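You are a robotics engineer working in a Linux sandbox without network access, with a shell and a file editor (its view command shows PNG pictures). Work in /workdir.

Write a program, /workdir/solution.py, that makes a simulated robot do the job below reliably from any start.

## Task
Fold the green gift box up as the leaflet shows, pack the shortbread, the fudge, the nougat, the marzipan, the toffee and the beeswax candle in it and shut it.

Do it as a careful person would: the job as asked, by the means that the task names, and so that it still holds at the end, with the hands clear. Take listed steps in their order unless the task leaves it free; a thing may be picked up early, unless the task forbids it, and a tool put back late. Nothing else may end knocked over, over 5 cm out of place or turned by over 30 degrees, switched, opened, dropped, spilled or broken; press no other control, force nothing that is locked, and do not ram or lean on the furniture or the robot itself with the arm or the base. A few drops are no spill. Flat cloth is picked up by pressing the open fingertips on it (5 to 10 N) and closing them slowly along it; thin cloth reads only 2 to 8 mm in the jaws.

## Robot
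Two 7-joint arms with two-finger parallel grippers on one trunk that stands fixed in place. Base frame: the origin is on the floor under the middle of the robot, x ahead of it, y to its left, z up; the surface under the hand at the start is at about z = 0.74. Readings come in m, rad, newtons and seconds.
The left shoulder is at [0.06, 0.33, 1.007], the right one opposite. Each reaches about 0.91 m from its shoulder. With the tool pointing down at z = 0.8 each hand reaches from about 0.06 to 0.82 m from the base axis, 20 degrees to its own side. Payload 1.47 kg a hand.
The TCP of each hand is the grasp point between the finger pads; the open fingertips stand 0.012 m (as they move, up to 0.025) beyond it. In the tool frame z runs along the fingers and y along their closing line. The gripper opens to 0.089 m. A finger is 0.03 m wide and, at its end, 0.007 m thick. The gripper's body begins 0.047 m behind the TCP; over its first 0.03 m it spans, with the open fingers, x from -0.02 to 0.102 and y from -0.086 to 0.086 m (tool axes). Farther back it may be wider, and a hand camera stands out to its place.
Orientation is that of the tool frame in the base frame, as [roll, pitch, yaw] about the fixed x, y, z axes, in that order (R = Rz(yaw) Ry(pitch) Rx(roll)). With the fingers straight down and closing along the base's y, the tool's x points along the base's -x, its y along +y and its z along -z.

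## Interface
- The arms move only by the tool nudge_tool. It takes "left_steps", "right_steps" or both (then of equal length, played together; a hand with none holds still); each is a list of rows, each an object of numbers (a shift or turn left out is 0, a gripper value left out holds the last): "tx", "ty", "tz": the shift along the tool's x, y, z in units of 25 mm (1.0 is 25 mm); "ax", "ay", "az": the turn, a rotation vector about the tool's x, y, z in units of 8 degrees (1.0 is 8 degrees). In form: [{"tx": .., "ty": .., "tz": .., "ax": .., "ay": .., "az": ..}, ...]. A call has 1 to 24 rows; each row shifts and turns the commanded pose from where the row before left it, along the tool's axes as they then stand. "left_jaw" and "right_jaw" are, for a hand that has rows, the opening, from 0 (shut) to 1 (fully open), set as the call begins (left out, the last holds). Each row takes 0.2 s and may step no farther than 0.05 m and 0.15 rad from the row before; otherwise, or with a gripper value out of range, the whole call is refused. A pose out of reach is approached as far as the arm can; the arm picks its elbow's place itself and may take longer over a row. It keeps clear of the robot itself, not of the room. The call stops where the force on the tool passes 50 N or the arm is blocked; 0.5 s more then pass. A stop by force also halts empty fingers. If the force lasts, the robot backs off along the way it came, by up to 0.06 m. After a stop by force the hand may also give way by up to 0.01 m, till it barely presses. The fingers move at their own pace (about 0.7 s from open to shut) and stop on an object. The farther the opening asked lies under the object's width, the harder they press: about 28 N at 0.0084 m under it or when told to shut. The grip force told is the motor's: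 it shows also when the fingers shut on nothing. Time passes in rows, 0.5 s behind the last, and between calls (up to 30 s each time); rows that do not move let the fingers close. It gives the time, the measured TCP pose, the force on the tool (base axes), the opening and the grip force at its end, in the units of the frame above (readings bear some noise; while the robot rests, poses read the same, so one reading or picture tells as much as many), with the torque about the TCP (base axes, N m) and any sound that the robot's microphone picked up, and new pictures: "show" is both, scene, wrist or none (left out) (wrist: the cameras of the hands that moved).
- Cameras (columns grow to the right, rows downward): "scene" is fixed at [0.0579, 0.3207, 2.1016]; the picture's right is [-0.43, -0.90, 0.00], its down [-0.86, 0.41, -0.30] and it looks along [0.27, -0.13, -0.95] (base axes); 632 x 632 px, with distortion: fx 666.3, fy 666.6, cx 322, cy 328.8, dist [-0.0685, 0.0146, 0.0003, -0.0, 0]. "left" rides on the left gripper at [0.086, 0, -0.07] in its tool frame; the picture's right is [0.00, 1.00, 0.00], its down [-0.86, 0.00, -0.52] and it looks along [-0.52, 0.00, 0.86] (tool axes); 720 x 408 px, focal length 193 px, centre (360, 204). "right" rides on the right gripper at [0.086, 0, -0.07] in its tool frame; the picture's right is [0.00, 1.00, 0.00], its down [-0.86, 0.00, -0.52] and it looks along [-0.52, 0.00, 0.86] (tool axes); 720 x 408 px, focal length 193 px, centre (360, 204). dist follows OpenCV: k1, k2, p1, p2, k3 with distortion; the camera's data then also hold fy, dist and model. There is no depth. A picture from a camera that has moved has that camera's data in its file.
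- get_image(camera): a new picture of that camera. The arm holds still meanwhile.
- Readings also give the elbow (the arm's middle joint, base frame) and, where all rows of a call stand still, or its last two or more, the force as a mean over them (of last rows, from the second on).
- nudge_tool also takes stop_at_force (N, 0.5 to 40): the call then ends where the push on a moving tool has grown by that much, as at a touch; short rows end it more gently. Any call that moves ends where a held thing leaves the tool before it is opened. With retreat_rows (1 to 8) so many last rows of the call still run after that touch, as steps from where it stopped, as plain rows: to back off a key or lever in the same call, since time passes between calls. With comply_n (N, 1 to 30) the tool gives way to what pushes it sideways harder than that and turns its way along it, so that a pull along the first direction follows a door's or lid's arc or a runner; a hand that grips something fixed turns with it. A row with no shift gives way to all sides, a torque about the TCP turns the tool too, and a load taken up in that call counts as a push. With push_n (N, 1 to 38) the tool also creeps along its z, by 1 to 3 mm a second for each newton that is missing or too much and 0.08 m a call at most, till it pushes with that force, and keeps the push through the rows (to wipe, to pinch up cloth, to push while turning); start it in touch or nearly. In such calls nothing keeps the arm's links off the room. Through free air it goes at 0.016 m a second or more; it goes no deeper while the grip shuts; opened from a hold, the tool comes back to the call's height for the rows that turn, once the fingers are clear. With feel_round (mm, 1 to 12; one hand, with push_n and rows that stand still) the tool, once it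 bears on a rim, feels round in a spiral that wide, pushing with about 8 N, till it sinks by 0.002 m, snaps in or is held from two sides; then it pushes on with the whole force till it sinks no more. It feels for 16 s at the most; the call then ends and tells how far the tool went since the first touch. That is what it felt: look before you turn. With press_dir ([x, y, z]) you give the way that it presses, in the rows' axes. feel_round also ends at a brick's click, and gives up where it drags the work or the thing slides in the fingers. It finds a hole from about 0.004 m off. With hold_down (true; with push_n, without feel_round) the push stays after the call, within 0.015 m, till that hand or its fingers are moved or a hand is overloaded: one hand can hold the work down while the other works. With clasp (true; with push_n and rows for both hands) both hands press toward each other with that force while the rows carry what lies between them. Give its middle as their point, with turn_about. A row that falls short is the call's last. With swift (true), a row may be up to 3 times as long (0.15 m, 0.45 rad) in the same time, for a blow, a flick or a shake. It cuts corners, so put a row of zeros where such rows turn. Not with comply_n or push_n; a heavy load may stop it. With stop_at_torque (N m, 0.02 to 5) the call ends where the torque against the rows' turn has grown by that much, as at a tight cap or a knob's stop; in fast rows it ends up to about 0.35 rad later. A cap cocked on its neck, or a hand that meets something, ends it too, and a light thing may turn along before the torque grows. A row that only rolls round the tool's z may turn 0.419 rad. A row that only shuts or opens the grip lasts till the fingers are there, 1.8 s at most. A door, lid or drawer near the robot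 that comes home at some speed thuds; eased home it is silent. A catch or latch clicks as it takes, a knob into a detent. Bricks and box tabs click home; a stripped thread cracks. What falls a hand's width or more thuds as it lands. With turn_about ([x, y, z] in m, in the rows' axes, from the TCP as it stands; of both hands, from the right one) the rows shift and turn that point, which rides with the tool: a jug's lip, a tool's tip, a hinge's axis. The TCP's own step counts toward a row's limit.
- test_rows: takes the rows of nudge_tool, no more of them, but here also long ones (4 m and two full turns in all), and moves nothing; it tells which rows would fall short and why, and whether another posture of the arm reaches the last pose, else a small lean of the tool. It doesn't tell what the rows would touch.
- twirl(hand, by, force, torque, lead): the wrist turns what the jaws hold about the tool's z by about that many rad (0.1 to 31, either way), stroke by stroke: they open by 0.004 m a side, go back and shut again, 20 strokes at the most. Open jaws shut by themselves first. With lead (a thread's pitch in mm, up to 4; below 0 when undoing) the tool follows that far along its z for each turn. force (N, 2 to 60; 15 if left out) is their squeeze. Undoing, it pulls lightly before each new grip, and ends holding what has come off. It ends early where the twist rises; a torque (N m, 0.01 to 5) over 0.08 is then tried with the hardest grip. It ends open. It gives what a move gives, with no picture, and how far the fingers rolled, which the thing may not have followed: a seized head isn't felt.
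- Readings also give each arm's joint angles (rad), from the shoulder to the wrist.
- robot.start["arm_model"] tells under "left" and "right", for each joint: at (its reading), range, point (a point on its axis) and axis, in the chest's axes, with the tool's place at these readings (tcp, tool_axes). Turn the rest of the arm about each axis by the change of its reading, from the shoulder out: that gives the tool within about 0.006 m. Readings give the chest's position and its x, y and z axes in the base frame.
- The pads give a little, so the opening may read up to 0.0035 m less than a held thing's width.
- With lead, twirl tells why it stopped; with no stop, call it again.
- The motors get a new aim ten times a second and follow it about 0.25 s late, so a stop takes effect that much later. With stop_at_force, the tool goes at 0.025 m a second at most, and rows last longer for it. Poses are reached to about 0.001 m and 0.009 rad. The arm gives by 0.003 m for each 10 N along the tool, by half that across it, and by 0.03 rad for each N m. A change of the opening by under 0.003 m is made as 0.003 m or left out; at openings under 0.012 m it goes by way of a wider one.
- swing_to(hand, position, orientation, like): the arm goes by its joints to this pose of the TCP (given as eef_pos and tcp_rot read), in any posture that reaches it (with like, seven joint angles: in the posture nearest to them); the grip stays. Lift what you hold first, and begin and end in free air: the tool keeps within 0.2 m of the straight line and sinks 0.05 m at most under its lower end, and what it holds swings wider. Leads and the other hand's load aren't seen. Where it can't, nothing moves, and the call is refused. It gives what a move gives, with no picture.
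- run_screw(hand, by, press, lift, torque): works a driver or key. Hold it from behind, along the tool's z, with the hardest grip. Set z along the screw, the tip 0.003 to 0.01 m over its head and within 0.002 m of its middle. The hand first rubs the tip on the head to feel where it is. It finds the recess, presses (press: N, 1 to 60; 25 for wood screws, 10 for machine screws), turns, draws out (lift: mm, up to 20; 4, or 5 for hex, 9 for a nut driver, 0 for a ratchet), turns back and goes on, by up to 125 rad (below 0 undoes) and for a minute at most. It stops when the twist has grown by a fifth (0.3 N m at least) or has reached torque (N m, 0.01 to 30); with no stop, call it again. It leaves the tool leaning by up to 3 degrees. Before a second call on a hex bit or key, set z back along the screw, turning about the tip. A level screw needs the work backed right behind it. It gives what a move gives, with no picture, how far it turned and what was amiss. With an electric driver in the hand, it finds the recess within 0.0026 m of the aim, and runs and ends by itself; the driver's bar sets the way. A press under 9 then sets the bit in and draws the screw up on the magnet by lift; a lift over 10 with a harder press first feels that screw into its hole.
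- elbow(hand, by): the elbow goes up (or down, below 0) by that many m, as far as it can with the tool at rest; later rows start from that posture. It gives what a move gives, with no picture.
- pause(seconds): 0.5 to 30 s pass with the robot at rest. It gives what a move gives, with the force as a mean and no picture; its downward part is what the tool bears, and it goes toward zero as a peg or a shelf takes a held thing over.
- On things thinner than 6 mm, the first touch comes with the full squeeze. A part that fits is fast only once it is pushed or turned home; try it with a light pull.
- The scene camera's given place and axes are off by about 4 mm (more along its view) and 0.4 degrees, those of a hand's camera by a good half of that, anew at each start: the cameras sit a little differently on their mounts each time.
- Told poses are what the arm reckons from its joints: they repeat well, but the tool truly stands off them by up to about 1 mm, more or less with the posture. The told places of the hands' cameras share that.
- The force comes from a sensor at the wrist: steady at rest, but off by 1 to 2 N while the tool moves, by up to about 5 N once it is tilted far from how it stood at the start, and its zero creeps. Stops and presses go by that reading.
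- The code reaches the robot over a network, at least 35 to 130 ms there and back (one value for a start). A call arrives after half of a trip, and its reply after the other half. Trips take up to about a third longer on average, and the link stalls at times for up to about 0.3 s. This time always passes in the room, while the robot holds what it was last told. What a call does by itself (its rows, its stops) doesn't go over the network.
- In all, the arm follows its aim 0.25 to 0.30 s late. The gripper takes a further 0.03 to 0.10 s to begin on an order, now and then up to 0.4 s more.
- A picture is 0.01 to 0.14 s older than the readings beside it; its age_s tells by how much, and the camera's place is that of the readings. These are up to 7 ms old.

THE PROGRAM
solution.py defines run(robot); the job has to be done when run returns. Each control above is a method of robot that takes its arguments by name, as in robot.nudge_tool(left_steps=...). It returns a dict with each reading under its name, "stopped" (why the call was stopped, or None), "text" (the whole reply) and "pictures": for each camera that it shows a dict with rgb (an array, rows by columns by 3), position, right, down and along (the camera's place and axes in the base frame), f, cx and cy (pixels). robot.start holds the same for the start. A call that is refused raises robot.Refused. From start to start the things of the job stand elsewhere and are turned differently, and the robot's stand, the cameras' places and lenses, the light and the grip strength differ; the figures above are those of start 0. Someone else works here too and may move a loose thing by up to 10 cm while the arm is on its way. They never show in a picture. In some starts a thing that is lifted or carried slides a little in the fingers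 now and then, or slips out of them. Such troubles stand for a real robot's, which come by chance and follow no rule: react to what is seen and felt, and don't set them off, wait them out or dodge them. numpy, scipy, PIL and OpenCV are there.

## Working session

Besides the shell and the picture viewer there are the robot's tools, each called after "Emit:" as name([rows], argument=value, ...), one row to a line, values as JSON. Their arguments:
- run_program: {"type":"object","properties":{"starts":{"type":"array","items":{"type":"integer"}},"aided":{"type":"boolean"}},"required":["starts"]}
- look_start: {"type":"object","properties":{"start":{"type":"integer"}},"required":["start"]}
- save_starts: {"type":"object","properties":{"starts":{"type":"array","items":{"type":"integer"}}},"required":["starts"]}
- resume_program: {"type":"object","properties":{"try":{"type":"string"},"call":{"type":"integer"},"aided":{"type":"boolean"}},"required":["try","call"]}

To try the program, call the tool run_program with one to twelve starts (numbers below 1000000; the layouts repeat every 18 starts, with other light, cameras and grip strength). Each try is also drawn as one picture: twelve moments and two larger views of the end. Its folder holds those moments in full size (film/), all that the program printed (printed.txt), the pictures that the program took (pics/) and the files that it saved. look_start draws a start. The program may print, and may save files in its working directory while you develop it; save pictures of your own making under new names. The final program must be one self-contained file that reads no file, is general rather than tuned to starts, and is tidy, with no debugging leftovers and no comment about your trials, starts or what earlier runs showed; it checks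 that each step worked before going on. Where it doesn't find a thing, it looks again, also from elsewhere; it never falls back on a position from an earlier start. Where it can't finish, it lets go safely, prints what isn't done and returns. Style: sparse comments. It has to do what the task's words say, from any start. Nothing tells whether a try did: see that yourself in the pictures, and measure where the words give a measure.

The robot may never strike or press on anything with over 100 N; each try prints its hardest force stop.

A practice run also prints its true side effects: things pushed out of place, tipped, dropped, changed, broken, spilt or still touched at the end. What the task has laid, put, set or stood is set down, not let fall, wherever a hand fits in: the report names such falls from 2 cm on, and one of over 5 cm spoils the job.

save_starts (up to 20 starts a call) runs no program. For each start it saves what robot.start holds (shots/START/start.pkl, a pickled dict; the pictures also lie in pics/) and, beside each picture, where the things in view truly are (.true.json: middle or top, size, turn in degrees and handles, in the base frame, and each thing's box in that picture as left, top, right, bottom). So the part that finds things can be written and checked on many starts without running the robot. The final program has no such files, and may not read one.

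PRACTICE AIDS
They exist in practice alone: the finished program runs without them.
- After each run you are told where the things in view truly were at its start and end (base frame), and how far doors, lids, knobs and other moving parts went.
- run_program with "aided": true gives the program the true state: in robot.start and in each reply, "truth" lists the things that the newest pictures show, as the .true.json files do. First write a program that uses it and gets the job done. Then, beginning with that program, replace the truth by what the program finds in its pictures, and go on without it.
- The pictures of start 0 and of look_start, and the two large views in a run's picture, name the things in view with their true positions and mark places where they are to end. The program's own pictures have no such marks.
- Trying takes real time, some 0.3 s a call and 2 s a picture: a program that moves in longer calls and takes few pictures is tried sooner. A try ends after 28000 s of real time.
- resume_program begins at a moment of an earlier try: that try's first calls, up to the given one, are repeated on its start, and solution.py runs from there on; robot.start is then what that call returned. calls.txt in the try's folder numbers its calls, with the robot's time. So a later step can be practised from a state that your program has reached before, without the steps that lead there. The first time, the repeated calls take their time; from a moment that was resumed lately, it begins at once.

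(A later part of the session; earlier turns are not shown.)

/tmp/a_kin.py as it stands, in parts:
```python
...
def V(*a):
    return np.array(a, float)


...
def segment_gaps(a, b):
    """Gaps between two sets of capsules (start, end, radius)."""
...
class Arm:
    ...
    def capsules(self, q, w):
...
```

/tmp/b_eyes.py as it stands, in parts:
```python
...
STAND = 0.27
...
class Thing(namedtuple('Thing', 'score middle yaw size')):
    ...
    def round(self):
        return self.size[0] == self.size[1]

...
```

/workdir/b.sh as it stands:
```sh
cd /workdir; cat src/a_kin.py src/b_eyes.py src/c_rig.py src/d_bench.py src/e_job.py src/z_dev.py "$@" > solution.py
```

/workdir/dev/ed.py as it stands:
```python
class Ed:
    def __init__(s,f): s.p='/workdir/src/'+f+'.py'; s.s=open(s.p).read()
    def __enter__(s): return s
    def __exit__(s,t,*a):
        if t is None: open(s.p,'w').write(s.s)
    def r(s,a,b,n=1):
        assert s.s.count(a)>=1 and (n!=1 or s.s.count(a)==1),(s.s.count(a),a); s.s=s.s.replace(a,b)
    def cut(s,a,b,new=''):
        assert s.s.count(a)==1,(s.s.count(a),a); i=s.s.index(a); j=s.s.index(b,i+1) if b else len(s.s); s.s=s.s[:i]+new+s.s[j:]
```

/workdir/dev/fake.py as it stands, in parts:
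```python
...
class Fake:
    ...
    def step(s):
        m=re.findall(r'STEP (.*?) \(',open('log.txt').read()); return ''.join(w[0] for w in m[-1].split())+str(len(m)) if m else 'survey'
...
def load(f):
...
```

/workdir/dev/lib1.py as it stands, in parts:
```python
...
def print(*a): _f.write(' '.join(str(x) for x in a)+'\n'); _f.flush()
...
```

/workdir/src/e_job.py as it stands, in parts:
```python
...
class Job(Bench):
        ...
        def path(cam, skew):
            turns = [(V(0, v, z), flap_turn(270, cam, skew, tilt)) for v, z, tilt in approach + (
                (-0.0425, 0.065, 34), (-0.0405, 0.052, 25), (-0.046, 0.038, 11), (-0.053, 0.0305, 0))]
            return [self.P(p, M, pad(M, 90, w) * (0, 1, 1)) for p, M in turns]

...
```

```bash
cd /workdir && cat dev/fake.py; grep -n "def back_line" -A32 src/b_eyes.py; python - <<'E'
import json,glob
for s in range(18):
    seen={}
    for f in glob.glob(f'/workdir/shots/{s}/pics/*.true.json'):
        d=json.load(open(f))
        for t in (d if isinstance(d,list) else d.get('things',d)):
            if 'foot_top_z' in t and t['foot_top_z'][1]>0.85 and 'centre' in t and abs(t['centre'][1])<0.75 and t['centre'][0]<0.9: seen[t['name']]=(t['centre'],t['size'],t.get('yaw'))
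    print(s,seen)
E
```

```text
import sys,os,re; sys.path.insert(0,'/workdir/dev')
import numpy as np, kin3 as K, vis
from scipy.spatial.transform import Rotation as Rot
class Fake:
    dry=True
    class Refused(Exception): pass
    def __init__(s,i):
        st=vis.start(i); s.arm={h:K.Arm(st,h) for h in('left','right')}
        s.q={h:np.array(st[h+'_joint angles']) for h in s.arm}; s.w={h:0.0888 for h in s.arm}
        s.cmd={h:(np.array(st[h+'_eef_pos']),Rot.from_euler('xyz',st[h+'_tcp_rot']).as_matrix()) for h in s.arm}
        s.T=vis.truth(i); s.start=st; s.t=0; s.push={}; s.gap=1; s.bad=[]; s.n=0; s.pics=0; s.trail=[]
    def reply(s):
        o=dict(clock=round(s.t,1),stopped=None,text='clock click',pictures={}); s.n+=1; s.trail.append(np.r_[s.q['right'],s.cmd['right'][0]])
        for h in s.arm:
            p,M=s.cmd[h]; w=s.w[h]
            o.update({h+'_eef_pos':p,h+'_tcp_rot':Rot.from_matrix(M).as_euler('xyz'),h+'_joint angles':s.q[h],h+'_gripper_width':w,h+'_ft_force':np.zeros(3)+s.push.get(h,0),h+'_torque':np.zeros(3),h+'_finger_force':20})
        return o
    def nudge_tool(s,**a):
        H=[h for h in s.arm if h+'_steps' in a]; n=len(a[H[0]+'_steps']); assert 1<=n<=24
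        for h in H:
            if h+'_jaw' in a: s.w[h]=a[h+'_jaw']*0.0888
        s.push={H[0]:-s.cmd[H[0]][1]@np.array(a['press_dir'])*a['push_n']} if 'press_dir' in a else {}
        for k in range(n):
            for h in H:
                r=a[h+'_steps'][k]; p,M=s.cmd[h]; t=np.array([r[x] for x in('tx','ty','tz')])*0.025; v=np.radians([8*r[x] for x in('ax','ay','az')])
                assert np.linalg.norm(t)<=0.0501 and (np.linalg.norm(v)<=0.1501 or np.linalg.norm(v[:2])<1e-6 and abs(v[2])<0.419)
                s.cmd[h]=(p+M@t,M@K.rotvec(v)); q=s.arm[h].ik(s.cmd[h],s.q[h])
                if q is None or s.arm[h].slack(q)<-0.02: s.bad.append(s.step()+':'+h[0]+'reach'); open('log.txt2','a').write(f'{s.n} {k} {q} {s.cmd[h][0]}\n')
                if q is not None: s.q[h]=q
            g=K.segment_gaps(*[s.arm[h].capsules(s.q[h],s.w[h]) for h in s.arm]).min(); s.gap=min(s.gap,g)
            if g<0.004: s.bad.append(s.step()+':gap')
        s.t+=0.2*n+0.7; return s.reply()
    def step(s):
        m=re.findall(r'STEP (.*?) \(',open('log.txt').read()); return ''.join(w[0] for w in m[-1].split())+str(len(m)) if m else 'survey'
    def swing_to(s,hand,position,orientation,like):
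        s.cmd[hand]=(np.array(position),Rot.from_euler('xyz',orientation).as_matrix()); s.q[hand]=np.array(like); s.t+=5; return s.reply()
    def pause(s,seconds): s.t+=seconds; return s.reply()
    def get_image(s,camera): s.pics+=1; return dict(pictures={camera:s.start['pictures'][camera]})
def load(f):
    G={}; exec(compile(open('/workdir/solution.py').read(),'/workdir/solution.py','exec'),G)
    B=G['Bench']
    def hold(j,h,spot,M,force):
        j.g.move({h:[j.stance(spot,M)[1]]}); j.held=h,spot,M; f.t+=3
    def ft(j,names,views):
        for n in names: j.things[n]=G['Thing'](1,np.r_[f.T[n]['centre'][:2],.74],f.T[n]['yaw']*(f.T[n]['size'][0]>.05),G['THINGS'][n])
        return j.things
    def spot(j,n,v,e,gap,span=0): j.things[n]=e; return True
    G['View'].clear=lambda v,P:np.ones(P.shape[:2],bool)
    def see(j,*a): f.pics+=2
    G["Eyes"].track=lambda e,s,*a:s
    B.hold=hold; B.find_things=ft; B.see=see; G['Job'].spot=spot; G['Eyes'].fits=lambda *a:True
    return G
def one(i):
    d=f'/tmp/dry/{i}'; os.makedirs(d,exist_ok=True); os.chdir(d)
    f=Fake(i); G=load(f); import time; t=time.process_time()
    G['print']=lambda *a:None; G['run'](f)
    log=open('log.txt').read(); out=''
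    for l in log.split('\n'):
        if l.startswith('STEP'): out+='|'
        m=re.match(r'arrange (\w+) score (\S+) cost (\S+) \S+ moves (\d)',l)
        if m: out+=m[1][0].upper()+('' if float(m[2])>=.7 else m[2][1:])+('' if float(m[3])<.15 else '/'+m[3].lstrip('0'))
        if l.startswith('berth'): v=[float(x) for x in re.findall(r'-?\d+\.\d*',l)]; out+=f'({v[0]+v[3]:.2f},{v[1]+v[4]:.2f},{v[2]+v[5]:.0f})'.replace('0.','.')
        if l.startswith('FAILED'): out+=' '+l
    return f"{i} t={f.t:.0f} n={f.n}+{f.pics} cpu={time.process_time()-t:.0f} gap={f.gap:.3f} {out} {sorted(set(f.bad))}"
if __name__=='__main__':
    from multiprocessing import Pool
    with Pool(2) as p:
        for r in p.imap(one,[int(x) for x in sys.argv[1:]] or range(18)): print(r,flush=True)
306:    def back_line(self, views, things):
307-        """Points on the line where the free table ends behind the box."""
308-        x0, y0 = self.box.state[:2]
309-        xs, ys = x0 + np.arange(0, 0.4, 0.004), y0 + np.arange(-0.56, 0.26, 0.004)
310-        P = np.stack(np.meshgrid(xs, ys, TABLE), -1)[:, :, 0]
311-        free = np.uint8(np.any([v.at(np.float32(v.wood), P) > 0.5 for v in views], 0))
312-        corners = np.int32((self.box.outline()[:, :2] - (xs[0], ys[0])) / 0.004)
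313-        cv2.fillConvexPoly(free, cv2.convexHull(corners), 1)
314-        for thing in things.values():
315-            free[np.linalg.norm(P - thing.middle, axis=-1) < 0.042] = 1
316-        free[:, :10] = 1
317-        free = cv2.morphologyEx(cv2.morphologyEx(free, cv2.MORPH_CLOSE, np.ones((7, 3))), cv2.MORPH_OPEN, np.ones((17, 1)))
318-        labels = cv2.connectedComponents(free, connectivity=4)[1]
319-        ends = np.where(labels == labels[0, 0], xs, 0).max(1)
320-        return np.c_[ends, ys][::3]
321-
322-    def find(self, name, views, near, span, likely):
323-        """The best sighting of a thing within span of a place. It may lie flat or on its side; in doubt, with the likely size."""
324-        proofs, found = [(view, view.likeness(name)) for view in views], []
325-        for size in (likely, (likely[0], likely[2], likely[1])):
326-            thing = self.match(size, proofs, near, span, 0.001 if span < 0.06 else 0.003)
327-            found.append(thing if span < 0.06 else self.match(size, proofs, thing.middle, 0.008, 0.001))
328-        return found[1] if found[1].score > max(0.7, found[0].score + 0.04) else found[0]
329-
330-    def match(self, size, proofs, near, span, cell):
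331-        """What has a thing's colour both at its foot and at its top is its footprint; a disc on its rim is widest further in."""
332-        n, m = round(0.042 / cell), round((span + 0.042) / cell)
333-        ticks = np.arange(-m, m + 1) * cell
334-        P = near + np.stack(np.meshgrid(ticks, ticks, 0), -1)[:, :, 0]
335-        foot, top = (P + part * size[2] * UP for part in ((0.22, 0.78) if size[0] == size[2] else (0, 1)))
336-        proof = sum(np.minimum(view.at(image, foot), view.at(image, top)) for view, image in proofs)
337-        seen = sum(view.sees(*view.project(top)) for view, _ in proofs)
338-        lettering = cv2.getStructuringElement(cv2.MORPH_ELLIPSE, (round(0.009 / cell),) * 2)
0 {}
1 {}
2 {}
3 {'brushroll leaflet': ([0.652, -0.2, 0.873], [0.42, 0.193, 0.265], 85.0)}
4 {'brushroll leaflet': ([0.645, -0.111, 0.873], [0.42, 0.193, 0.265], 87.0)}
5 {}
6 {'brushroll leaflet': ([0.722, -0.121, 0.873], [0.42, 0.193, 0.265], 85.0)}
7 {}
8 {}
9 {}
10 {'gift box leaflet': ([0.658, 0.259, 0.873], [0.42, 0.193, 0.265], -86.0)}
11 {}
12 {}
13 {}
14 {}
15 {}
16 {}
17 {}
```

```bash
cd /workdir && cp -r src /tmp/src_085 && python - <<'E'
s=open('dev/fake.py').read()
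s=s.replace("""            if g<0.004: s.bad.append(s.step()+':gap')
""","""            if g<0.004: s.bad.append(s.step()+':gap')
            if 'brushroll leaflet' in s.T:
                t=s.T['brushroll leaflet']; y=np.radians(t['yaw']); u=np.array([np.cos(y),np.sin(y),0]); nn=np.array([-u[1],u[0],0])
                e0=np.r_[t['centre'][:2],1.005]+0.0965*nn-0.21*u
                g=min(K.segment_gaps(s.arm[h].capsules(s.q[h],s.w[h]),(e0[None],(e0+0.42*u)[None],np.zeros(1))).min() for h in s.arm)
                if g<0.003: s.leaf[s.step()]=min(s.leaf.get(s.step(),1),round(float(g),3))
""").replace("s.pics=0; s.trail=[]","s.pics=0; s.trail=[]; s.leaf={}").replace("{sorted(set(f.bad))}\"","{sorted(set(f.bad))} {f.leaf}\"")
open('dev/fake.py','w').write(s)
E
export OMP_NUM_THREADS=1; sh b.sh; time python dev/fake.py | tee /tmp/dry_a.txt
```

```text
0 t=743 n=307+147 cpu=22 gap=0.020 LRLR|L|R|R|(.44,.28,7)RL|L|R/.15|R|L|R|R|RL|(.45,.19,7)RLR|R|L|L/.40|L|LR|RR/.18R/.19R|RRRR|RRR/.35R|RRRR|RRRR|RRRRR|LLR [] {}
1 t=688 n=298+145 cpu=21 gap=0.017 LRLR|L|R|R|(.45,.17,4)RL|L|R|R|R|R|R|RL|(.46,.06,4)RLR|R|L|R|L|LR|RRR/.15R|RRRR|RRRR|RRRR|RRRR|RR/.22RRR|LLR [] {}
2 t=756 n=305+141 cpu=25 gap=0.017 LRLR|L|R|R|(.36,.22,9)L|L|R|R|R|R|R|RL|(.41,.13,9)RLR|R|L|R/.40|L|LR|RRRR|RRRR|RRRR|RRRR|RRRR|RRRRR|LLR [] {}
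3 t=721 n=303+145 cpu=33 gap=0.008 LRLR|L|R|R|(.40,.16,6)RL|L|R|R|R|R|R|RL|(.43,.08,6)RLR|R|L|R/.20|L|LR|RRRR|RRRR|RRRR|RRRR|RRRR|RRRRR|LLR [] {'fae8': -0.022, 'ptt22': -0.012}
4 t=741 n=307+145 cpu=34 gap=0.015 LRLR|L|R|R|(.37,.22,2)RL|L|R|R|R.54|R/.20|R|RL|(.40,.11,6)RLR|R|L|R/.40|L|LR|RRRR|RRR/.26R|RRRR|RRRR|RRRR|RRRRR|LLR [] {'fae8': -0.026, 'ptbc23': -0.012}
5 t=677 n=296+147 cpu=25 gap=0.016 LR/.22LR/.16|L|R|R|(.54,.22,9)RL|L|L|R|L|R|R|RL|(.55,.12,5)LLR|R|L|R/.22|L|LR|RRRR|RRR/.19R|RR/.34R/.32R|RRR/.25R|RRRR|RR/.47R/.34RR|LLR [] {}
6 t=735 n=307+147 cpu=23 gap=0.019 LRLR|L|R|R|(.47,.24,5)RL|L|L|R|L|R|R|RL|(.46,.13,5)RLR|R|L|R|L|LR|RRR/.16R|RRRR|RRRR|RRRR|RRRR|RRRRR|LLR [] {'ptt22': -0.018}
7 t=753 n=311+145 cpu=25 gap=0.016 LRLR|L|R|R|(.37,.15,2)RL|L|R|R|R|R|R|RL|(.41,.06,6)LLR|R|L/.20|R/.22|L|LR|RRR/.15R|RRRR|RRRR|RRRR|RR/.18R/.35R|RRRRR|LLR [] {}
8 t=687 n=296+143 cpu=22 gap=0.017 LRLR|L|R|R|(.45,.11,7)RL|L|L|R|R|R|R|RL|(.45,.04,7)RLR|R|L|R|L|LR|RRRR|RRRR|RR/.22RR|RRRR|RRRR|RRRRR|LLR [] {}
9 t=702 n=300+147 cpu=27 gap=0.016 LRLR|L|R|R|(.54,.20,6)RL|L|L|R|L|R|R|RL|(.49,.13,6)LLR|R|L|R/.22|L|LR|RRRR|RRRR|RRRR|RR/.22RR|RRRR|RR/.38R/.17RR|LLR [] {}
10 t=727 n=305+145 cpu=29 gap=0.012 LRLR|L|R|R|(.37,.16,4)RL|L|R|R|R|R/.20|R|RL|(.40,.07,8)LLR|R|L/.20|R/.22|L|LR|RRRR|RRRR|RRR/.15R|RRRR|RR/.22RR|RRR.35/.23RR|LLR [] {}
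11 t=682 n=297+147 cpu=22 gap=0.020 LR/.22LR/.16|L|R|R|(.53,.21,10)RL|L|L|R|L|R|R|RL|(.53,.12,10)RLR|R|L|R/.20|L|LR|RRRR|RRRR|RRRR|RRRR|RR/.22RR|RR/.18RRR|LLR [] {}
12 t=689 n=295+143 cpu=25 gap=0.016 LRLR|L|R|R|(.49,.16,4)RL|L|L|R|R|R|R|RL|(.49,.06,4)LLR|R|L|R|L|LR|RRRR|RR/.22R/.20R|RRR/.16R|RR/.18RR|RRRR|RRRRR|LLR [] {}
13 t=695 n=300+147 cpu=21 gap=0.019 LRLR|L|R|R|(.45,.22,9)RL|L|R|R|L|R|R|RL|(.45,.11,9)RLR|R|L|R/.20|L|LR|RRRR|RRRR|RRR/.22R|RRRR|RRRR|RR/.22RRR|LLR [] {}
14 t=696 n=299+145 cpu=23 gap=0.016 LRLR|L|R|R|(.46,.21,5)RL|L|R|R|R|R|R|RL|(.48,.10,5)LLR|R|L|R|L|LR|RRR/.42R|RRRR|RRRR|RRRR|RRRR|RR/.18R/.15RR|LLR [] {}
15 t=718 n=299+143 cpu=26 gap=0.006 LRLR|L|R|R|(.45,.12,0)RL|L|L|R|R|R|R|RL|(.45,.03,4)RLR|R|L|R|L|LR|RRR/.17R|RRRR|RRR/.15R|RRRR|RRRR|RR/.22R/.22RR|LLR [] {}
16 t=719 n=304+147 cpu=22 gap=0.021 LRLR|L|R|R|(.52,.22,4)RL|L|L|R|L|R|R|RL|(.52,.12,8)LLR|R|L|R|L|LR|RRRR|RR/.22R/.17R|RRRR|RRRR|RR/.18R/.19R|RRRRR|LLR [] {}
17 t=729 n=301+145 cpu=88 gap=0.016 LRLR|L|R|R|(.40,.21,2)L|L|R|R|R.60|R|R|RL|(.41,.11,2)RLR|R|L|R/.40|L|LR|RRRRR/.49R|RRRR|RR/.18RR|RRR/.46R|RRR/.26R|RRR/.30RR|LLR [] {}
real	4m54.868s
user	8m32.570s
sys	0m1.189s
```

```bash
cd /workdir && python - <<'E'
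import sys; sys.path.insert(0,'dev')
from ed import Ed
with Ed('c_rig') as e:
    e.r("""        return min((before - r).min() + 0.002, work) / 0.008
""","""        margin = 0.008 + np.interp(slope, (0.14, 0.5), (0.2, 0)) * np.clip(high, 0, STAND)
        return min(((before - r + 0.002) / margin).min(), work / 0.008)
""")
with Ed('e_job') as e:
    e.r("V(0.08, -0.0715, 0.05)","V(0.08, -0.0738, 0.05)")
E
export OMP_NUM_THREADS=1; sh b.sh; time python dev/fake.py | tee /tmp/dry_b.txt
```

```text
0 t=742 n=307+147 cpu=23 gap=0.011 LRLR|L|R|R|(.44,.28,7)RL|L|R/.15|R|L.28|R|R|RL/.16|(.45,.19,7)RLR|R|L|L/.40|L|LR|RR/.18R/.19R|RRRR|RRR/.35R|RRRR|RRRR|RRRRR|LLR [] {}
1 t=716 n=302+145 cpu=24 gap=0.017 LRLR|L|R|R|(.45,.17,4)RL|L|R|R|R.47|R|R|RL|(.46,.06,4)RLR|R|L|R|L|LR|RRR/.15R|RRRR|RRRR|RRRR|RR/.18RR|RR/.26R/.17RR|LLR [] {}
2 t=745 n=303+141 cpu=26 gap=0.017 LRLR|L|R|R|(.36,.22,9)L|L|R|R|R.39|R|R|RL|(.41,.13,9)RLR|R|L|R/.40|L|LR|RRRR|RRRR|RRRR|RRRR|RRRR|RRRRR|LLR [] {}
3 t=747 n=308+147 cpu=35 gap=0.008 LRLR|L|R|R|(.40,.16,6)RL|L|R|R|L.58|R|R|RL|(.43,.08,6)RLR|R|L|R/.20|L|LR|RRRR|RRRR|RRRR|RRRR|RRRR|RRR/.23R.69R|LLR [] {}
4 t=817 n=324+155 cpu=163 gap=0.011 LRLR|L|R|R|(.37,.22,2)RL/.40|L|R|R|(.37,.22,6)L.26|R|R|RL/.23|(.40,.11,6)LLR|R|L|R/.22|L|LR|RRRR|RRR/.27R|RRRR|RRRR|RRRR|RR/.18R/.16RR|LLR [] {'fae8': -0.018}
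5 t=723 n=303+147 cpu=27 gap=0.016 LR/.22LR/.16|L|R|R|(.54,.22,9)RL|L|L|R|L|R|R|RL|(.55,.12,5)LLR|R|L|R/.22|L|LR|RRRR|RRR/.19R|RR/.40R/.36R|RRR/.25R|RRRR|RR/.43R/.54RR|LLR [] {}
6 t=724 n=304+147 cpu=25 gap=0.011 LRLR|L|R|R|(.47,.24,5)RL|L|L|R|L.34|R|R|RL/.16|(.46,.13,5)RLR|R|L|R|L|LR|RRR/.16R|RRRR|RRRR|RRRR|RR/.26RR|RRRRR|LLR [] {'fae8': -0.022}
7 t=717 n=305+145 cpu=24 gap=0.014 LRLR|L|R|R|(.37,.15,2)RL|L|R|R|R.22|R|R|RL/.23|(.41,.06,6)RLR|R|L|R/.20|L|LR|RRR/.15R|RR/.18RR|RRRR|RRRR|RR/.36R/.58R|RRRRR|LLR [] {}
8 t=720 n=304+147 cpu=22 gap=0.016 LRLR|L|R|R|(.45,.11,7)RL|L|L|R|L|R|R|RL|(.45,.04,7)RLR|R|L|R|L|LR|RR/.18RR|RRRR|RR/.26RR|RRRR|RRRR|RRRRR|LLR [] {}
9 t=695 n=300+147 cpu=27 gap=0.011 LRLR|L|R|R|(.54,.20,6)RL|L|L|R|L.48|R|R|RL/.28|(.49,.13,6)LLR|R|L|R/.22|L|LR|RR/.22RR|RRRR|RRRR|RR/.22R/.23R|RRRR|RR/.43R/.52RR|LLR [] {}
10 t=723 n=303+145 cpu=24 gap=0.014 LRLR|L|R|R|(.37,.16,4)RL|L|R|R|R.47|R|R|RL/.23|(.40,.07,8)RLR|R|L|R/.20|L|LR|RRRR|RRRR|RRR/.15R|RRRR|RR/.26RR|RRR/.35RR|LLR [] {}
11 t=683 n=297+147 cpu=22 gap=0.019 LR/.22LR/.16|L|R|R|(.53,.21,10)RL|L|L|R|L|R|R|RL|(.53,.12,10)RLR|R|L|R/.20|L|LR|RRRR|RRRR|RRRR|RRRR|RR/.40RR|RR/.18R/.15RR|LLR [] {}
12 t=693 n=296+143 cpu=24 gap=0.014 LRLR|L|R|R|(.49,.16,4)RL/.20|L|L|R|R.62|R|R|RL/.23|(.49,.06,4)LLR|R|L|R|L|LR|RRRR|RR/.40R/.20R|RRR/.17R|RR/.18RR|RRRR|RR/.22RRR|LLR [] {}
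13 t=707 n=302+147 cpu=21 gap=0.017 LRLR|L|R|R|(.45,.22,9)RL|L|R|R|L.48|R|R|RL|(.45,.11,9)RLR|R|L|R|L|LR|RRRR|RRRR|RRR/.22R|RRRR|RR/.18R/.26R|RR/.26RRR|LLR [] {}
14 t=697 n=300+145 cpu=23 gap=0.021 LRLR|L|R|R|(.46,.21,5)RL|L|R|R|R.40|R|R|RL/.18|(.48,.10,5)RLR|R|L|R|L|LR|RRR/.42R|RRRR|RRRR|RRRR|RR/.22RR|RR/.36R.67/.34RR|LLR [] {}
15 t=749 n=305+143 cpu=30 gap=0.006 LRLR|L|R|R|(.45,.12,0)RL|L|L|R|R|R|R|RL|(.45,.03,4)RLR|R|L|R|L|LR|RRR/.17R|RRRR|RRR/.15R|RR/.18RR|RR/.26R/.19R|RR/.36R/.53RR|LLR [] {}
16 t=698 n=300+147 cpu=23 gap=0.021 LRLR|L|R|R|(.52,.22,4)RL|L|L|R|L|R|R|RL|(.52,.12,8)LLR|R|L|R|L|LR|RRRR|RR/.38R/.19R|RRRR|RRRR|RR/.36R/.34R|RRRRR|LLR [] {}
17 t=729 n=300+141 cpu=27 gap=0.014 LRLR|L|R|R|(.40,.21,2)L|L|R|R|R.17|R|R|RL/.23|(.41,.11,2)LLR|R|L.62|R/.22|L|LR|RRRR|RRRR|RR/.36R/.37R|RRR/.38R|RRRR|RRRRR|LLR [] {}
real	5m10.795s
user	9m48.267s
sys	0m1.217s
```

```bash
cd /workdir && cp /tmp/src_085/c_rig.py src/c_rig.py && diff -r /tmp/src_085 src; sh b.sh
```

```text
diff -r /tmp/src_085/e_job.py src/e_job.py
261c261
<         poses = [self.P(V(0.08, -0.0715, 0.05), N, lowest(N))
---
>         poses = [self.P(V(0.08, -0.0738, 0.05), N, lowest(N))
```

Emit:
run_program(starts=[324,325,326,327,328,329,330,331,332,333,334,335])

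```text
start 324: the program ran to its end; ended at 812 s after 501 calls; force stops 1, the hardest at 50 N; side effects: none; picture: runs/086_start324/film.png
truly, at the start (base frame, m): green gift box middle [0.46, 0.267, 0.741], turned -1.0 degrees; shortbread middle [0.56, 0.055, 0.75], turned 16.0 degrees; green gift box inside top [0.46, 0.269, 0.743], turned -1.0 degrees; fudge middle [0.412, -0.015, 0.75], turned -56.0 degrees; nougat middle [0.354, 0.07, 0.75], turned 158.0 degrees; marzipan middle [0.368, -0.113, 0.749], turned 147.0 degrees; toffee middle [0.466, -0.151, 0.749], turned -55.0 degrees; beeswax candle middle [0.502, -0.041, 0.75], turned 131.0 degrees; orange flat plug middle [0.543, -0.219, 0.745], turned -84.0 degrees; orange charging lead middle [0.447, -0.252, 0.742]; orange round plug middle [0.548, -0.265, 0.746], turned -84.0 degrees; green gift box left side middle [0.339, 0.27, 0.741], turned to -0.0 degrees (shut 90.0, open 0.0); green gift box left front ear middle [0.337, 0.167, 0.741], turned to -0.0 degrees (shut 90.0, open 0.0); green gift box inner wall middle [0.457, 0.112, 0.741], turned to -0.0 degrees (shut 90.0, open 0.0); green gift box front wall middle [0.458, 0.166, 0.741], turned to -0.0 degrees (shut 90.0, open 0.0); green gift box left back ear middle [0.342, 0.37, 0.741], turned to 0.0 degrees (shut 90.0, open 0.0)
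truly, at the end (base frame, m): green gift box middle [0.454, 0.183, 0.741], turned 7.0 degrees; orange charging lead middle [0.447, -0.252, 0.742]; red charging lead middle [0.458, -0.352, 0.742]; orange flat plug middle [0.543, -0.219, 0.745], turned -84.0 degrees; orange round plug middle [0.548, -0.265, 0.746], turned -84.0 degrees; red flat plug middle [0.554, -0.318, 0.745], turned -84.0 degrees; red round plug middle [0.559, -0.364, 0.746], turned -84.0 degrees; yellow flat plug middle [0.564, -0.418, 0.745], turned -84.0 degrees; green gift box back wall middle [0.445, 0.26, 0.766], turned to 87.3 degrees (shut 90.0, open 0.0); green gift box right back ear middle [0.514, 0.264, 0.766], turned to 89.4 degrees (shut 90.0, open 0.0); green gift box lid middle [0.453, 0.19, 0.79], turned to 92.1 degrees (shut 90.0, open 0.0); gift box leaflet middle [0.714, 0.408, 0.873], turned -82.0 degrees; green gift box left lid wing middle [0.363, 0.176, 0.772], turned to 92.6 degrees (shut 90.0, open 0.0); green gift box left side middle [0.357, 0.172, 0.766], turned to 89.1 degrees (shut 90.0, open 0.0); green gift box wall top middle [0.462, 0.11, 0.79], turned to 87.1 degrees (shut 90.0, open 0.0); green gift box front wall middle [0.463, 0.107, 0.766], turned to 89.4 degrees (shut 90.0, open 0.0)
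truly, parts that move: green gift box left side turns from 90 (shut) to 0 (open) degrees: -0 at the start, -0 to 158.5 on the way, 89.1 at the end; green gift box left front ear turns from 90 (shut) to 0 (open) degrees: -0 at the start, -70.8 to 155 on the way, 89.6 at the end; green gift box inner wall turns from 90 (shut) to 0 (open) degrees: -0 at the start, -0 to 128.5 on the way, 92.1 at the end; green gift box front wall turns from 90 (shut) to 0 (open) degrees: -0 at the start, -0 to 91.5 on the way, 89.4 at the end; green gift box left back ear turns from 90 (shut) to 0 (open) degrees: 0 at the start, -70.8 to 168 on the way, 89.4 at the end; green gift box wall top turns from 90 (shut) to 0 (open) degrees: -0 at the start, -0 to 88.3 on the way, 87.1 at the end; green gift box back wall turns from 90 (shut) to 0 (open) degrees: -0 at the start, -0.1 to 90.5 on the way, 87.3 at the end; green gift box right back ear turns from 90 (shut) to 0 (open) degrees: 0 at the start, -70.9 to 172 on the way, 89.4 at the end

start 325: the program ran to its end; ended at 771 s after 467 calls; force stops 0; side effects: none; picture: runs/086_start325/film.png
truly, at the start (base frame, m): green gift box middle [0.505, 0.124, 0.741], turned -3.0 degrees; shortbread middle [0.5, -0.26, 0.75], turned -166.0 degrees; green gift box inside top [0.506, 0.126, 0.743], turned -3.0 degrees; fudge middle [0.384, -0.073, 0.75], turned 151.0 degrees; nougat middle [0.407, -0.262, 0.75], turned 117.0 degrees; marzipan middle [0.466, -0.13, 0.749], turned 106.0 degrees; toffee middle [0.534, -0.118, 0.749], turned 14.0 degrees; beeswax candle middle [0.572, -0.193, 0.75], turned 70.0 degrees; orange charging lead middle [0.437, -0.386, 0.742]; orange flat plug middle [0.535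, -0.357, 0.745], turned -86.0 degrees; orange round plug middle [0.538, -0.403, 0.746], turned -86.0 degrees; red flat plug middle [0.541, -0.457, 0.745], turned -86.0 degrees; red charging lead middle [0.444, -0.486, 0.742]; green gift box left side middle [0.385, 0.132, 0.741], turned to 0.0 degrees (shut 90.0, open 0.0); red round plug middle [0.544, -0.502, 0.746], turned -86.0 degrees; green gift box left back ear middle [0.391, 0.232, 0.741], turned to 0.0 degrees (shut 90.0, open 0.0)
truly, at the end (base frame, m): green gift box middle [0.457, 0.059, 0.741], turned 6.0 degrees; green gift box inside top [0.457, 0.06, 0.743], turned 6.0 degrees; orange charging lead middle [0.437, -0.386, 0.742]; orange flat plug middle [0.535, -0.357, 0.745], turned -86.0 degrees; green gift box wall top middle [0.465, -0.014, 0.79], turned to 87.5 degrees (shut 90.0, open 0.0); orange round plug middle [0.538, -0.403, 0.746], turned -86.0 degrees; green gift box front wall middle [0.465, -0.018, 0.766], turned to 89.4 degrees (shut 90.0, open 0.0); green gift box inner wall middle [0.464, -0.011, 0.766], turned to 91.7 degrees (shut 90.0, open 0.0); green gift box lid flap middle [0.464, -0.006, 0.771], turned to 87.4 degrees (shut 90.0, open 0.0); red charging lead middle [0.444, -0.486, 0.742]; red flat plug middle [0.541, -0.457, 0.745], turned -86.0 degrees; green gift box right front ear middle [0.532, -0.007, 0.766], turned to 89.6 degrees (shut 90.0, open 0.0); green gift box left side middle [0.361, 0.048, 0.766], turned to 89.2 degrees (shut 90.0, open 0.0); green gift box left lid wing middle [0.366, 0.053, 0.772], turned to 93.7 degrees (shut 90.0, open 0.0); green gift box lid middle [0.456, 0.066, 0.79], turned to 92.1 degrees (shut 90.0, open 0.0); red round plug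 middle [0.544, -0.502, 0.746], turned -86.0 degrees
truly, parts that move: green gift box left side turns from 90 (shut) to 0 (open) degrees: 0 at the start, 0 to 159.7 on the way, 89.2 at the end; green gift box left back ear turns from 90 (shut) to 0 (open) degrees: 0 at the start, -74.4 to 172 on the way, 89.4 at the end; green gift box back wall turns from 90 (shut) to 0 (open) degrees: -0 at the start, -0.1 to 90.5 on the way, 87.3 at the end; green gift box front wall turns from 90 (shut) to 0 (open) degrees: -0 at the start, -0 to 90.6 on the way, 89.4 at the end; green gift box left front ear turns from 90 (shut) to 0 (open) degrees: -0 at the start, -74.5 to 158.1 on the way, 89.6 at the end; green gift box left lid wing turns from 90 (shut) to 0 (open) degrees: 0 at the start, 0 to 168 on the way, 93.7 at the end; green gift box lid turns from 90 (shut) to 0 (open) degrees: 0 at the start, 0 to 92.1 on the way, 92.1 at the end; green gift box lid flap turns from 90 (shut) to 0 (open) degrees: 0 at the start, 0 to 102.7 on the way, 87.4 at the end

start 326: the program ran to its end; ended at 782 s after 464 calls; force stops 0; side effects: none; picture: runs/086_start326/film.png
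truly, at the start (base frame, m): green gift box middle [0.363, 0.218, 0.741], turned 9.0 degrees; shortbread middle [0.418, -0.008, 0.75], turned -18.0 degrees; green gift box inside top [0.363, 0.22, 0.743], turned 9.0 degrees; fudge middle [0.33, -0.045, 0.75], turned 142.0 degrees; nougat middle [0.365, -0.179, 0.75], turned -70.0 degrees; marzipan middle [0.43, -0.073, 0.749], turned -168.0 degrees; toffee middle [0.435, -0.15, 0.749], turned -155.0 degrees; beeswax candle middle [0.281, -0.147, 0.75], turned 12.0 degrees; orange flat plug middle [0.437, -0.225, 0.745], turned -90.0 degrees; orange round plug middle [0.438, -0.271, 0.746], turned -90.0 degrees; red flat plug middle [0.438, -0.325, 0.745], turned -90.0 degrees; orange charging lead middle [0.338, -0.249, 0.742]; brushroll leaflet middle [0.672, -0.061, 0.873], turned 90.0 degrees; red round plug middle [0.439, -0.371, 0.746], turned -90.0 degrees; red charging lead middle [0.339, -0.349, 0.742]; yellow flat plug middle [0.439, -0.425, 0.745], turned -90.0 degrees
truly, at the end (base frame, m): green gift box inside top [0.414, 0.123, 0.743], turned 6.0 degrees; orange charging lead middle [0.338, -0.249, 0.742]; orange round plug middle [0.438, -0.271, 0.746], turned -90.0 degrees; orange flat plug middle [0.437, -0.225, 0.745], turned -90.0 degrees; red charging lead middle [0.339, -0.349, 0.742]; red flat plug middle [0.438, -0.325, 0.745], turned -90.0 degrees; red round plug middle [0.439, -0.371, 0.746], turned -90.0 degrees; yellow flat plug middle [0.439, -0.425, 0.745], turned -90.0 degrees; green gift box wall top middle [0.422, 0.048, 0.79], turned to 87.1 degrees (shut 90.0, open 0.0); green gift box front wall middle [0.423, 0.045, 0.766], turned to 89.4 degrees (shut 90.0, open 0.0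); green gift box inner wall middle [0.422, 0.052, 0.766], turned to 92.1 degrees (shut 90.0, open 0.0); green gift box lid flap middle [0.421, 0.056, 0.771], turned to 87.4 degrees (shut 90.0, open 0.0); green gift box right front ear middle [0.489, 0.055, 0.766], turned to 89.6 degrees (shut 90.0, open 0.0); green gift box back wall middle [0.406, 0.198, 0.766], turned to 87.3 degrees (shut 90.0, open 0.0); green gift box right back ear middle [0.476, 0.202, 0.766], turned to 89.4 degrees (shut 90.0, open 0.0); brushroll leaflet middle [0.672, -0.061, 0.873], turned 90.0 degrees
truly, parts that move: green gift box front wall turns from 90 (shut) to 0 (open) degrees: -0 at the start, -0 to 90.6 on the way, 89.4 at the end; green gift box wall top turns from 90 (shut) to 0 (open) degrees: -0 at the start, -0 to 88.2 on the way, 87.1 at the end; green gift box inner wall turns from 90 (shut) to 0 (open) degrees: -0 at the start, -0 to 126.6 on the way, 92.1 at the end; green gift box left front ear turns from 90 (shut) to 0 (open) degrees: -0 at the start, -72.5 to 158.6 on the way, 89.6 at the end; green gift box right back ear turns from 90 (shut) to 0 (open) degrees: 0 at the start, -69.4 to 172 on the way, 89.4 at the end; green gift box right side turns from 90 (shut) to 0 (open) degrees: 0 at the start, 0 to 158.1 on the way, 89.2 at the end; green gift box back wall turns from 90 (shut) to 0 (open) degrees: -0 at the start, -0.2 to 90.5 on the way, 87.3 at the end; green gift box right lid wing turns from 90 (shut) to 0 (open) degrees: 0 at the start, 0 to 168.4 on the way, 94.7 at the end

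start 327: the program ran to its end; ended at 788 s after 482 calls; force stops 0; side effects: none; picture: runs/086_start327/film.png
truly, at the start (base frame, m): green gift box middle [0.421, 0.12, 0.741], turned 6.0 degrees; shortbread middle [0.309, -0.157, 0.75], turned 174.0 degrees; green gift box inside top [0.421, 0.122, 0.743], turned 6.0 degrees; fudge middle [0.313, -0.075, 0.75], turned -84.0 degrees; nougat middle [0.259, -0.07, 0.75], turned -96.0 degrees; marzipan middle [0.376, -0.163, 0.749], turned 100.0 degrees; toffee middle [0.414, -0.238, 0.749], turned -97.0 degrees; beeswax candle middle [0.287, -0.229, 0.75], turned 101.0 degrees; green gift box front wall middle [0.431, 0.02, 0.741], turned to -0.0 degrees (shut 90.0, open 0.0); green gift box left side middle [0.301, 0.108, 0.741], turned to -0.0 degrees (shut 90.0, open 0.0); green gift box wall top middle [0.434, -0.007, 0.741], turned to -0.0 degrees (shut 90.0, open 0.0); green gift box left front ear middle [0.311, 0.006, 0.741], turned to -0.0 degrees (shut 90.0, open 0.0); orange flat plug middle [0.403, -0.343, 0.745], turned -95.0 degrees; green gift box inner wall middle [0.437, -0.034, 0.741], turned to -0.0 degrees (shut 90.0, open 0.0); orange round plug middle [0.4, -0.389, 0.746], turned -95.0 degrees; orange charging lead middle [0.303, -0.358, 0.742]
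truly, at the end (base frame, m): orange flat plug middle [0.403, -0.343, 0.745], turned -95.0 degrees; orange charging lead middle [0.303, -0.358, 0.742]; orange round plug middle [0.4, -0.389, 0.746], turned -95.0 degrees; red flat plug middle [0.395, -0.443, 0.745], turned -95.0 degrees; red charging lead middle [0.295, -0.458, 0.742]; green gift box wall top middle [0.447, 0.002, 0.79], turned to 87.8 degrees (shut 90.0, open 0.0); red round plug middle [0.392, -0.489, 0.746], turned -95.0 degrees; green gift box front wall middle [0.447, -0.002, 0.766], turned to 89.4 degrees (shut 90.0, open 0.0); green gift box inner wall middle [0.447, 0.006, 0.766], turned to 91.4 degrees (shut 90.0, open 0.0); green gift box lid flap middle [0.446, 0.01, 0.771], turned to 87.3 degrees (shut 90.0, open 0.0); brushroll leaflet middle [0.655, -0.201, 0.873], turned 84.0 degrees; green gift box right front ear middle [0.514, 0.01, 0.766], turned to 89.6 degrees (shut 90.0, open 0.0); yellow flat plug middle [0.387, -0.542, 0.745], turned -95.0 degrees; green gift box left side middle [0.342, 0.063, 0.766], turned to 89.2 degrees (shut 90.0, open 0.0); green gift box left lid wing middle [0.348, 0.068, 0.772], turned to 93.8 degrees (shut 90.0, open 0.0); green gift box lid middle [0.438, 0.082, 0.79], turned to 92.2 degrees (shut 90.0, open 0.0)
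truly, parts that move: green gift box front wall turns from 90 (shut) to 0 (open) degrees: -0 at the start, -0 to 90.6 on the way, 89.4 at the end; green gift box left side turns from 90 (shut) to 0 (open) degrees: -0 at the start, -0 to 159.5 on the way, 89.2 at the end; green gift box wall top turns from 90 (shut) to 0 (open) degrees: -0 at the start, -0 to 88.2 on the way, 87.8 at the end; green gift box left front ear turns from 90 (shut) to 0 (open) degrees: -0 at the start, -73.8 to 152.5 on the way, 89.6 at the end; green gift box inner wall turns from 90 (shut) to 0 (open) degrees: -0 at the start, -0 to 125 on the way, 91.4 at the end; green gift box right lid wing turns from 90 (shut) to 0 (open) degrees: 0 at the start, 0 to 167.5 on the way, 94.2 at the end; green gift box lid turns from 90 (shut) to 0 (open) degrees: 0 at the start, -0.1 to 92.2 on the way, 92.2 at the end; green gift box lid flap turns from 90 (shut) to 0 (open) degrees: 0 at the start, 0 to 102.8 on the way, 87.3 at the end

start 328: the program ran to its end; ended at 803 s after 470 calls; force stops 0; side effects: none; picture: runs/086_start328/film.png
truly, at the start (base frame, m): green gift box middle [0.393, 0.248, 0.741], turned -6.0 degrees; shortbread middle [0.273, -0.192, 0.75], turned 72.0 degrees; green gift box inside top [0.394, 0.249, 0.743], turned -6.0 degrees; fudge middle [0.299, -0.007, 0.75], turned -24.0 degrees; nougat middle [0.394, -0.115, 0.75], turned 68.0 degrees; marzipan middle [0.299, -0.088, 0.749], turned -65.0 degrees; toffee middle [0.389, -0.196, 0.749], turned -166.0 degrees; beeswax candle middle [0.446, -0.025, 0.75], turned 1.0 degrees; orange flat plug middle [0.401, -0.261, 0.745], turned -93.0 degrees; orange round plug middle [0.399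, -0.307, 0.746], turned -93.0 degrees; orange charging lead middle [0.301, -0.278, 0.742]; red flat plug middle [0.396, -0.36, 0.745], turned -93.0 degrees; green gift box front wall middle [0.384, 0.147, 0.741], turned to -0.0 degrees (shut 90.0, open 0.0); brushroll leaflet middle [0.645, -0.111, 0.873], turned 87.0 degrees; green gift box wall top middle [0.381, 0.12, 0.741], turned to -0.0 degrees (shut 90.0, open 0.0); green gift box right front ear middle [0.504, 0.134, 0.741], turned to -0.0 degrees (shut 90.0, open 0.0)
truly, at the end (base frame, m): orange flat plug middle [0.401, -0.261, 0.745], turned -93.0 degrees; orange round plug middle [0.399, -0.307, 0.746], turned -93.0 degrees; orange charging lead middle [0.301, -0.278, 0.742]; red flat plug middle [0.396, -0.36, 0.745], turned -93.0 degrees; red charging lead middle [0.296, -0.378, 0.742]; red round plug middle [0.394, -0.406, 0.746], turned -93.0 degrees; yellow flat plug middle [0.391, -0.46, 0.745], turned -93.0 degrees; green gift box wall top middle [0.408, 0.038, 0.79], turned to 87.5 degrees (shut 90.0, open 0.0); green gift box front wall middle [0.409, 0.035, 0.766], turned to 89.4 degrees (shut 90.0, open 0.0); brushroll leaflet middle [0.645, -0.111, 0.873], turned 87.0 degrees; green gift box inner wall middle [0.408, 0.042, 0.766], turned to 91.7 degrees (shut 90.0, open 0.0); green gift box lid flap middle [0.407, 0.047, 0.771], turned to 87.4 degrees (shut 90.0, open 0.0); green gift box right front ear middle [0.475, 0.047, 0.766], turned to 89.6 degrees (shut 90.0, open 0.0); gift box leaflet middle [0.67, 0.339, 0.873], turned -92.0 degrees; green gift box back wall middle [0.389, 0.188, 0.766], turned to 87.3 degrees (shut 90.0, open 0.0); green gift box right back ear middle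 [0.459, 0.193, 0.766], turned to 89.4 degrees (shut 90.0, open 0.0)
truly, parts that move: green gift box front wall turns from 90 (shut) to 0 (open) degrees: -0 at the start, -0 to 91 on the way, 89.4 at the end; green gift box wall top turns from 90 (shut) to 0 (open) degrees: -0 at the start, -0 to 88.3 on the way, 87.5 at the end; green gift box right front ear turns from 90 (shut) to 0 (open) degrees: -0 at the start, -58 to 158.5 on the way, 89.6 at the end; green gift box inner wall turns from 90 (shut) to 0 (open) degrees: -0 at the start, -0.1 to 130.5 on the way, 91.7 at the end; green gift box right side turns from 90 (shut) to 0 (open) degrees: 0 at the start, 0 to 154.8 on the way, 89.1 at the end; green gift box back wall turns from 90 (shut) to 0 (open) degrees: -0 at the start, -0.1 to 90.5 on the way, 87.3 at the end; green gift box right back ear turns from 90 (shut) to 0 (open) degrees: 0 at the start, -57.9 to 171.5 on the way, 89.4 at the end; green gift box right lid wing turns from 90 (shut) to 0 (open) degrees: 0 at the start, 0 to 167.1 on the way, 94.1 at the end

start 329: the program ran to its end; ended at 778 s after 485 calls; force stops 1, the hardest at 50 N; side effects: none; picture: runs/086_start329/film.png
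truly, at the start (base frame, m): green gift box middle [0.581, 0.22, 0.741], turned 29.0 degrees; shortbread middle [0.499, -0.187, 0.75], turned -46.0 degrees; green gift box inside top [0.58, 0.222, 0.743], turned 29.0 degrees; fudge middle [0.567, -0.1, 0.75], turned 175.0 degrees; nougat middle [0.707, -0.118, 0.75], turned 145.0 degrees; marzipan middle [0.494, -0.011, 0.749], turned -10.0 degrees; toffee middle [0.571, -0.041, 0.749], turned -109.0 degrees; beeswax candle middle [0.708, 0.018, 0.75], turned -120.0 degrees; orange round plug middle [0.622, -0.284, 0.746], turned -92.0 degrees; orange flat plug middle [0.623, -0.238, 0.745], turned -92.0 degrees; red flat plug middle [0.62, -0.338, 0.745], turned -92.0 degrees; orange charging lead middle [0.523, -0.258, 0.742]; red charging lead middle [0.52, -0.358, 0.742]; red round plug middle [0.618, -0.384, 0.746], turned -92.0 degrees; yellow flat plug middle [0.616, -0.438, 0.745], turned -92.0 degrees; green gift box left side middle [0.476, 0.162, 0.741], turned to -0.0 degrees (shut 90.0, open 0.0)
truly, at the end (base frame, m): green gift box middle [0.517, 0.109, 0.741], turned 3.0 degrees; orange charging lead middle [0.523, -0.258, 0.742]; red charging lead middle [0.52, -0.358, 0.742]; orange round plug middle [0.622, -0.284, 0.746], turned -92.0 degrees; orange flat plug middle [0.623, -0.238, 0.745], turned -92.0 degrees; red flat plug middle [0.62, -0.338, 0.745], turned -92.0 degrees; red round plug middle [0.618, -0.384, 0.746], turned -92.0 degrees; green gift box wall top middle [0.521, 0.036, 0.79], turned to 86.8 degrees (shut 90.0, open 0.0); green gift box front wall middle [0.521, 0.033, 0.766], turned to 89.4 degrees (shut 90.0, open 0.0); yellow flat plug middle [0.616, -0.438, 0.745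], turned -92.0 degrees; green gift box inner wall middle [0.521, 0.04, 0.766], turned to 92.3 degrees (shut 90.0, open 0.0); green gift box lid flap middle [0.521, 0.044, 0.771], turned to 87.5 degrees (shut 90.0, open 0.0); green gift box left back ear middle [0.444, 0.179, 0.766], turned to 89.4 degrees (shut 90.0, open 0.0); green gift box left side middle [0.421, 0.105, 0.766], turned to 89.1 degrees (shut 90.0, open 0.0); green gift box left lid wing middle [0.427, 0.109, 0.772], turned to 96.1 degrees (shut 90.0, open 0.0); green gift box right front ear middle [0.589, 0.039, 0.766], turned to 89.6 degrees (shut 90.0, open 0.0)
truly, parts that move: green gift box left side turns from 90 (shut) to 0 (open) degrees: -0 at the start, -0 to 159.5 on the way, 89.1 at the end; green gift box left back ear turns from 90 (shut) to 0 (open) degrees: 0 at the start, -73.8 to 169.8 on the way, 89.4 at the end; green gift box back wall turns from 90 (shut) to 0 (open) degrees: -0 at the start, -0.1 to 90.5 on the way, 87.3 at the end; green gift box left lid wing turns from 90 (shut) to 0 (open) degrees: 0 at the start, -2.2 to 172 on the way, 96.1 at the end; green gift box lid turns from 90 (shut) to 0 (open) degrees: -0 at the start, -0.1 to 92 on the way, 92 at the end; green gift box lid flap turns from 90 (shut) to 0 (open) degrees: -0 at the start, -0 to 104.2 on the way, 87.5 at the end; green gift box right lid wing turns from 90 (shut) to 0 (open) degrees: 0 at the start, 0 to 166.3 on the way, 92.4 at the end; green gift box right back ear turns from 90 (shut) to 0 (open) degrees: 0 at the start, -68.6 to 172 on the way, 89.4 at the end

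start 330: the program ran to its end; ended at 770 s after 476 calls; force stops 1, the hardest at 50 N; side effects: none; picture: runs/086_start330/film.png
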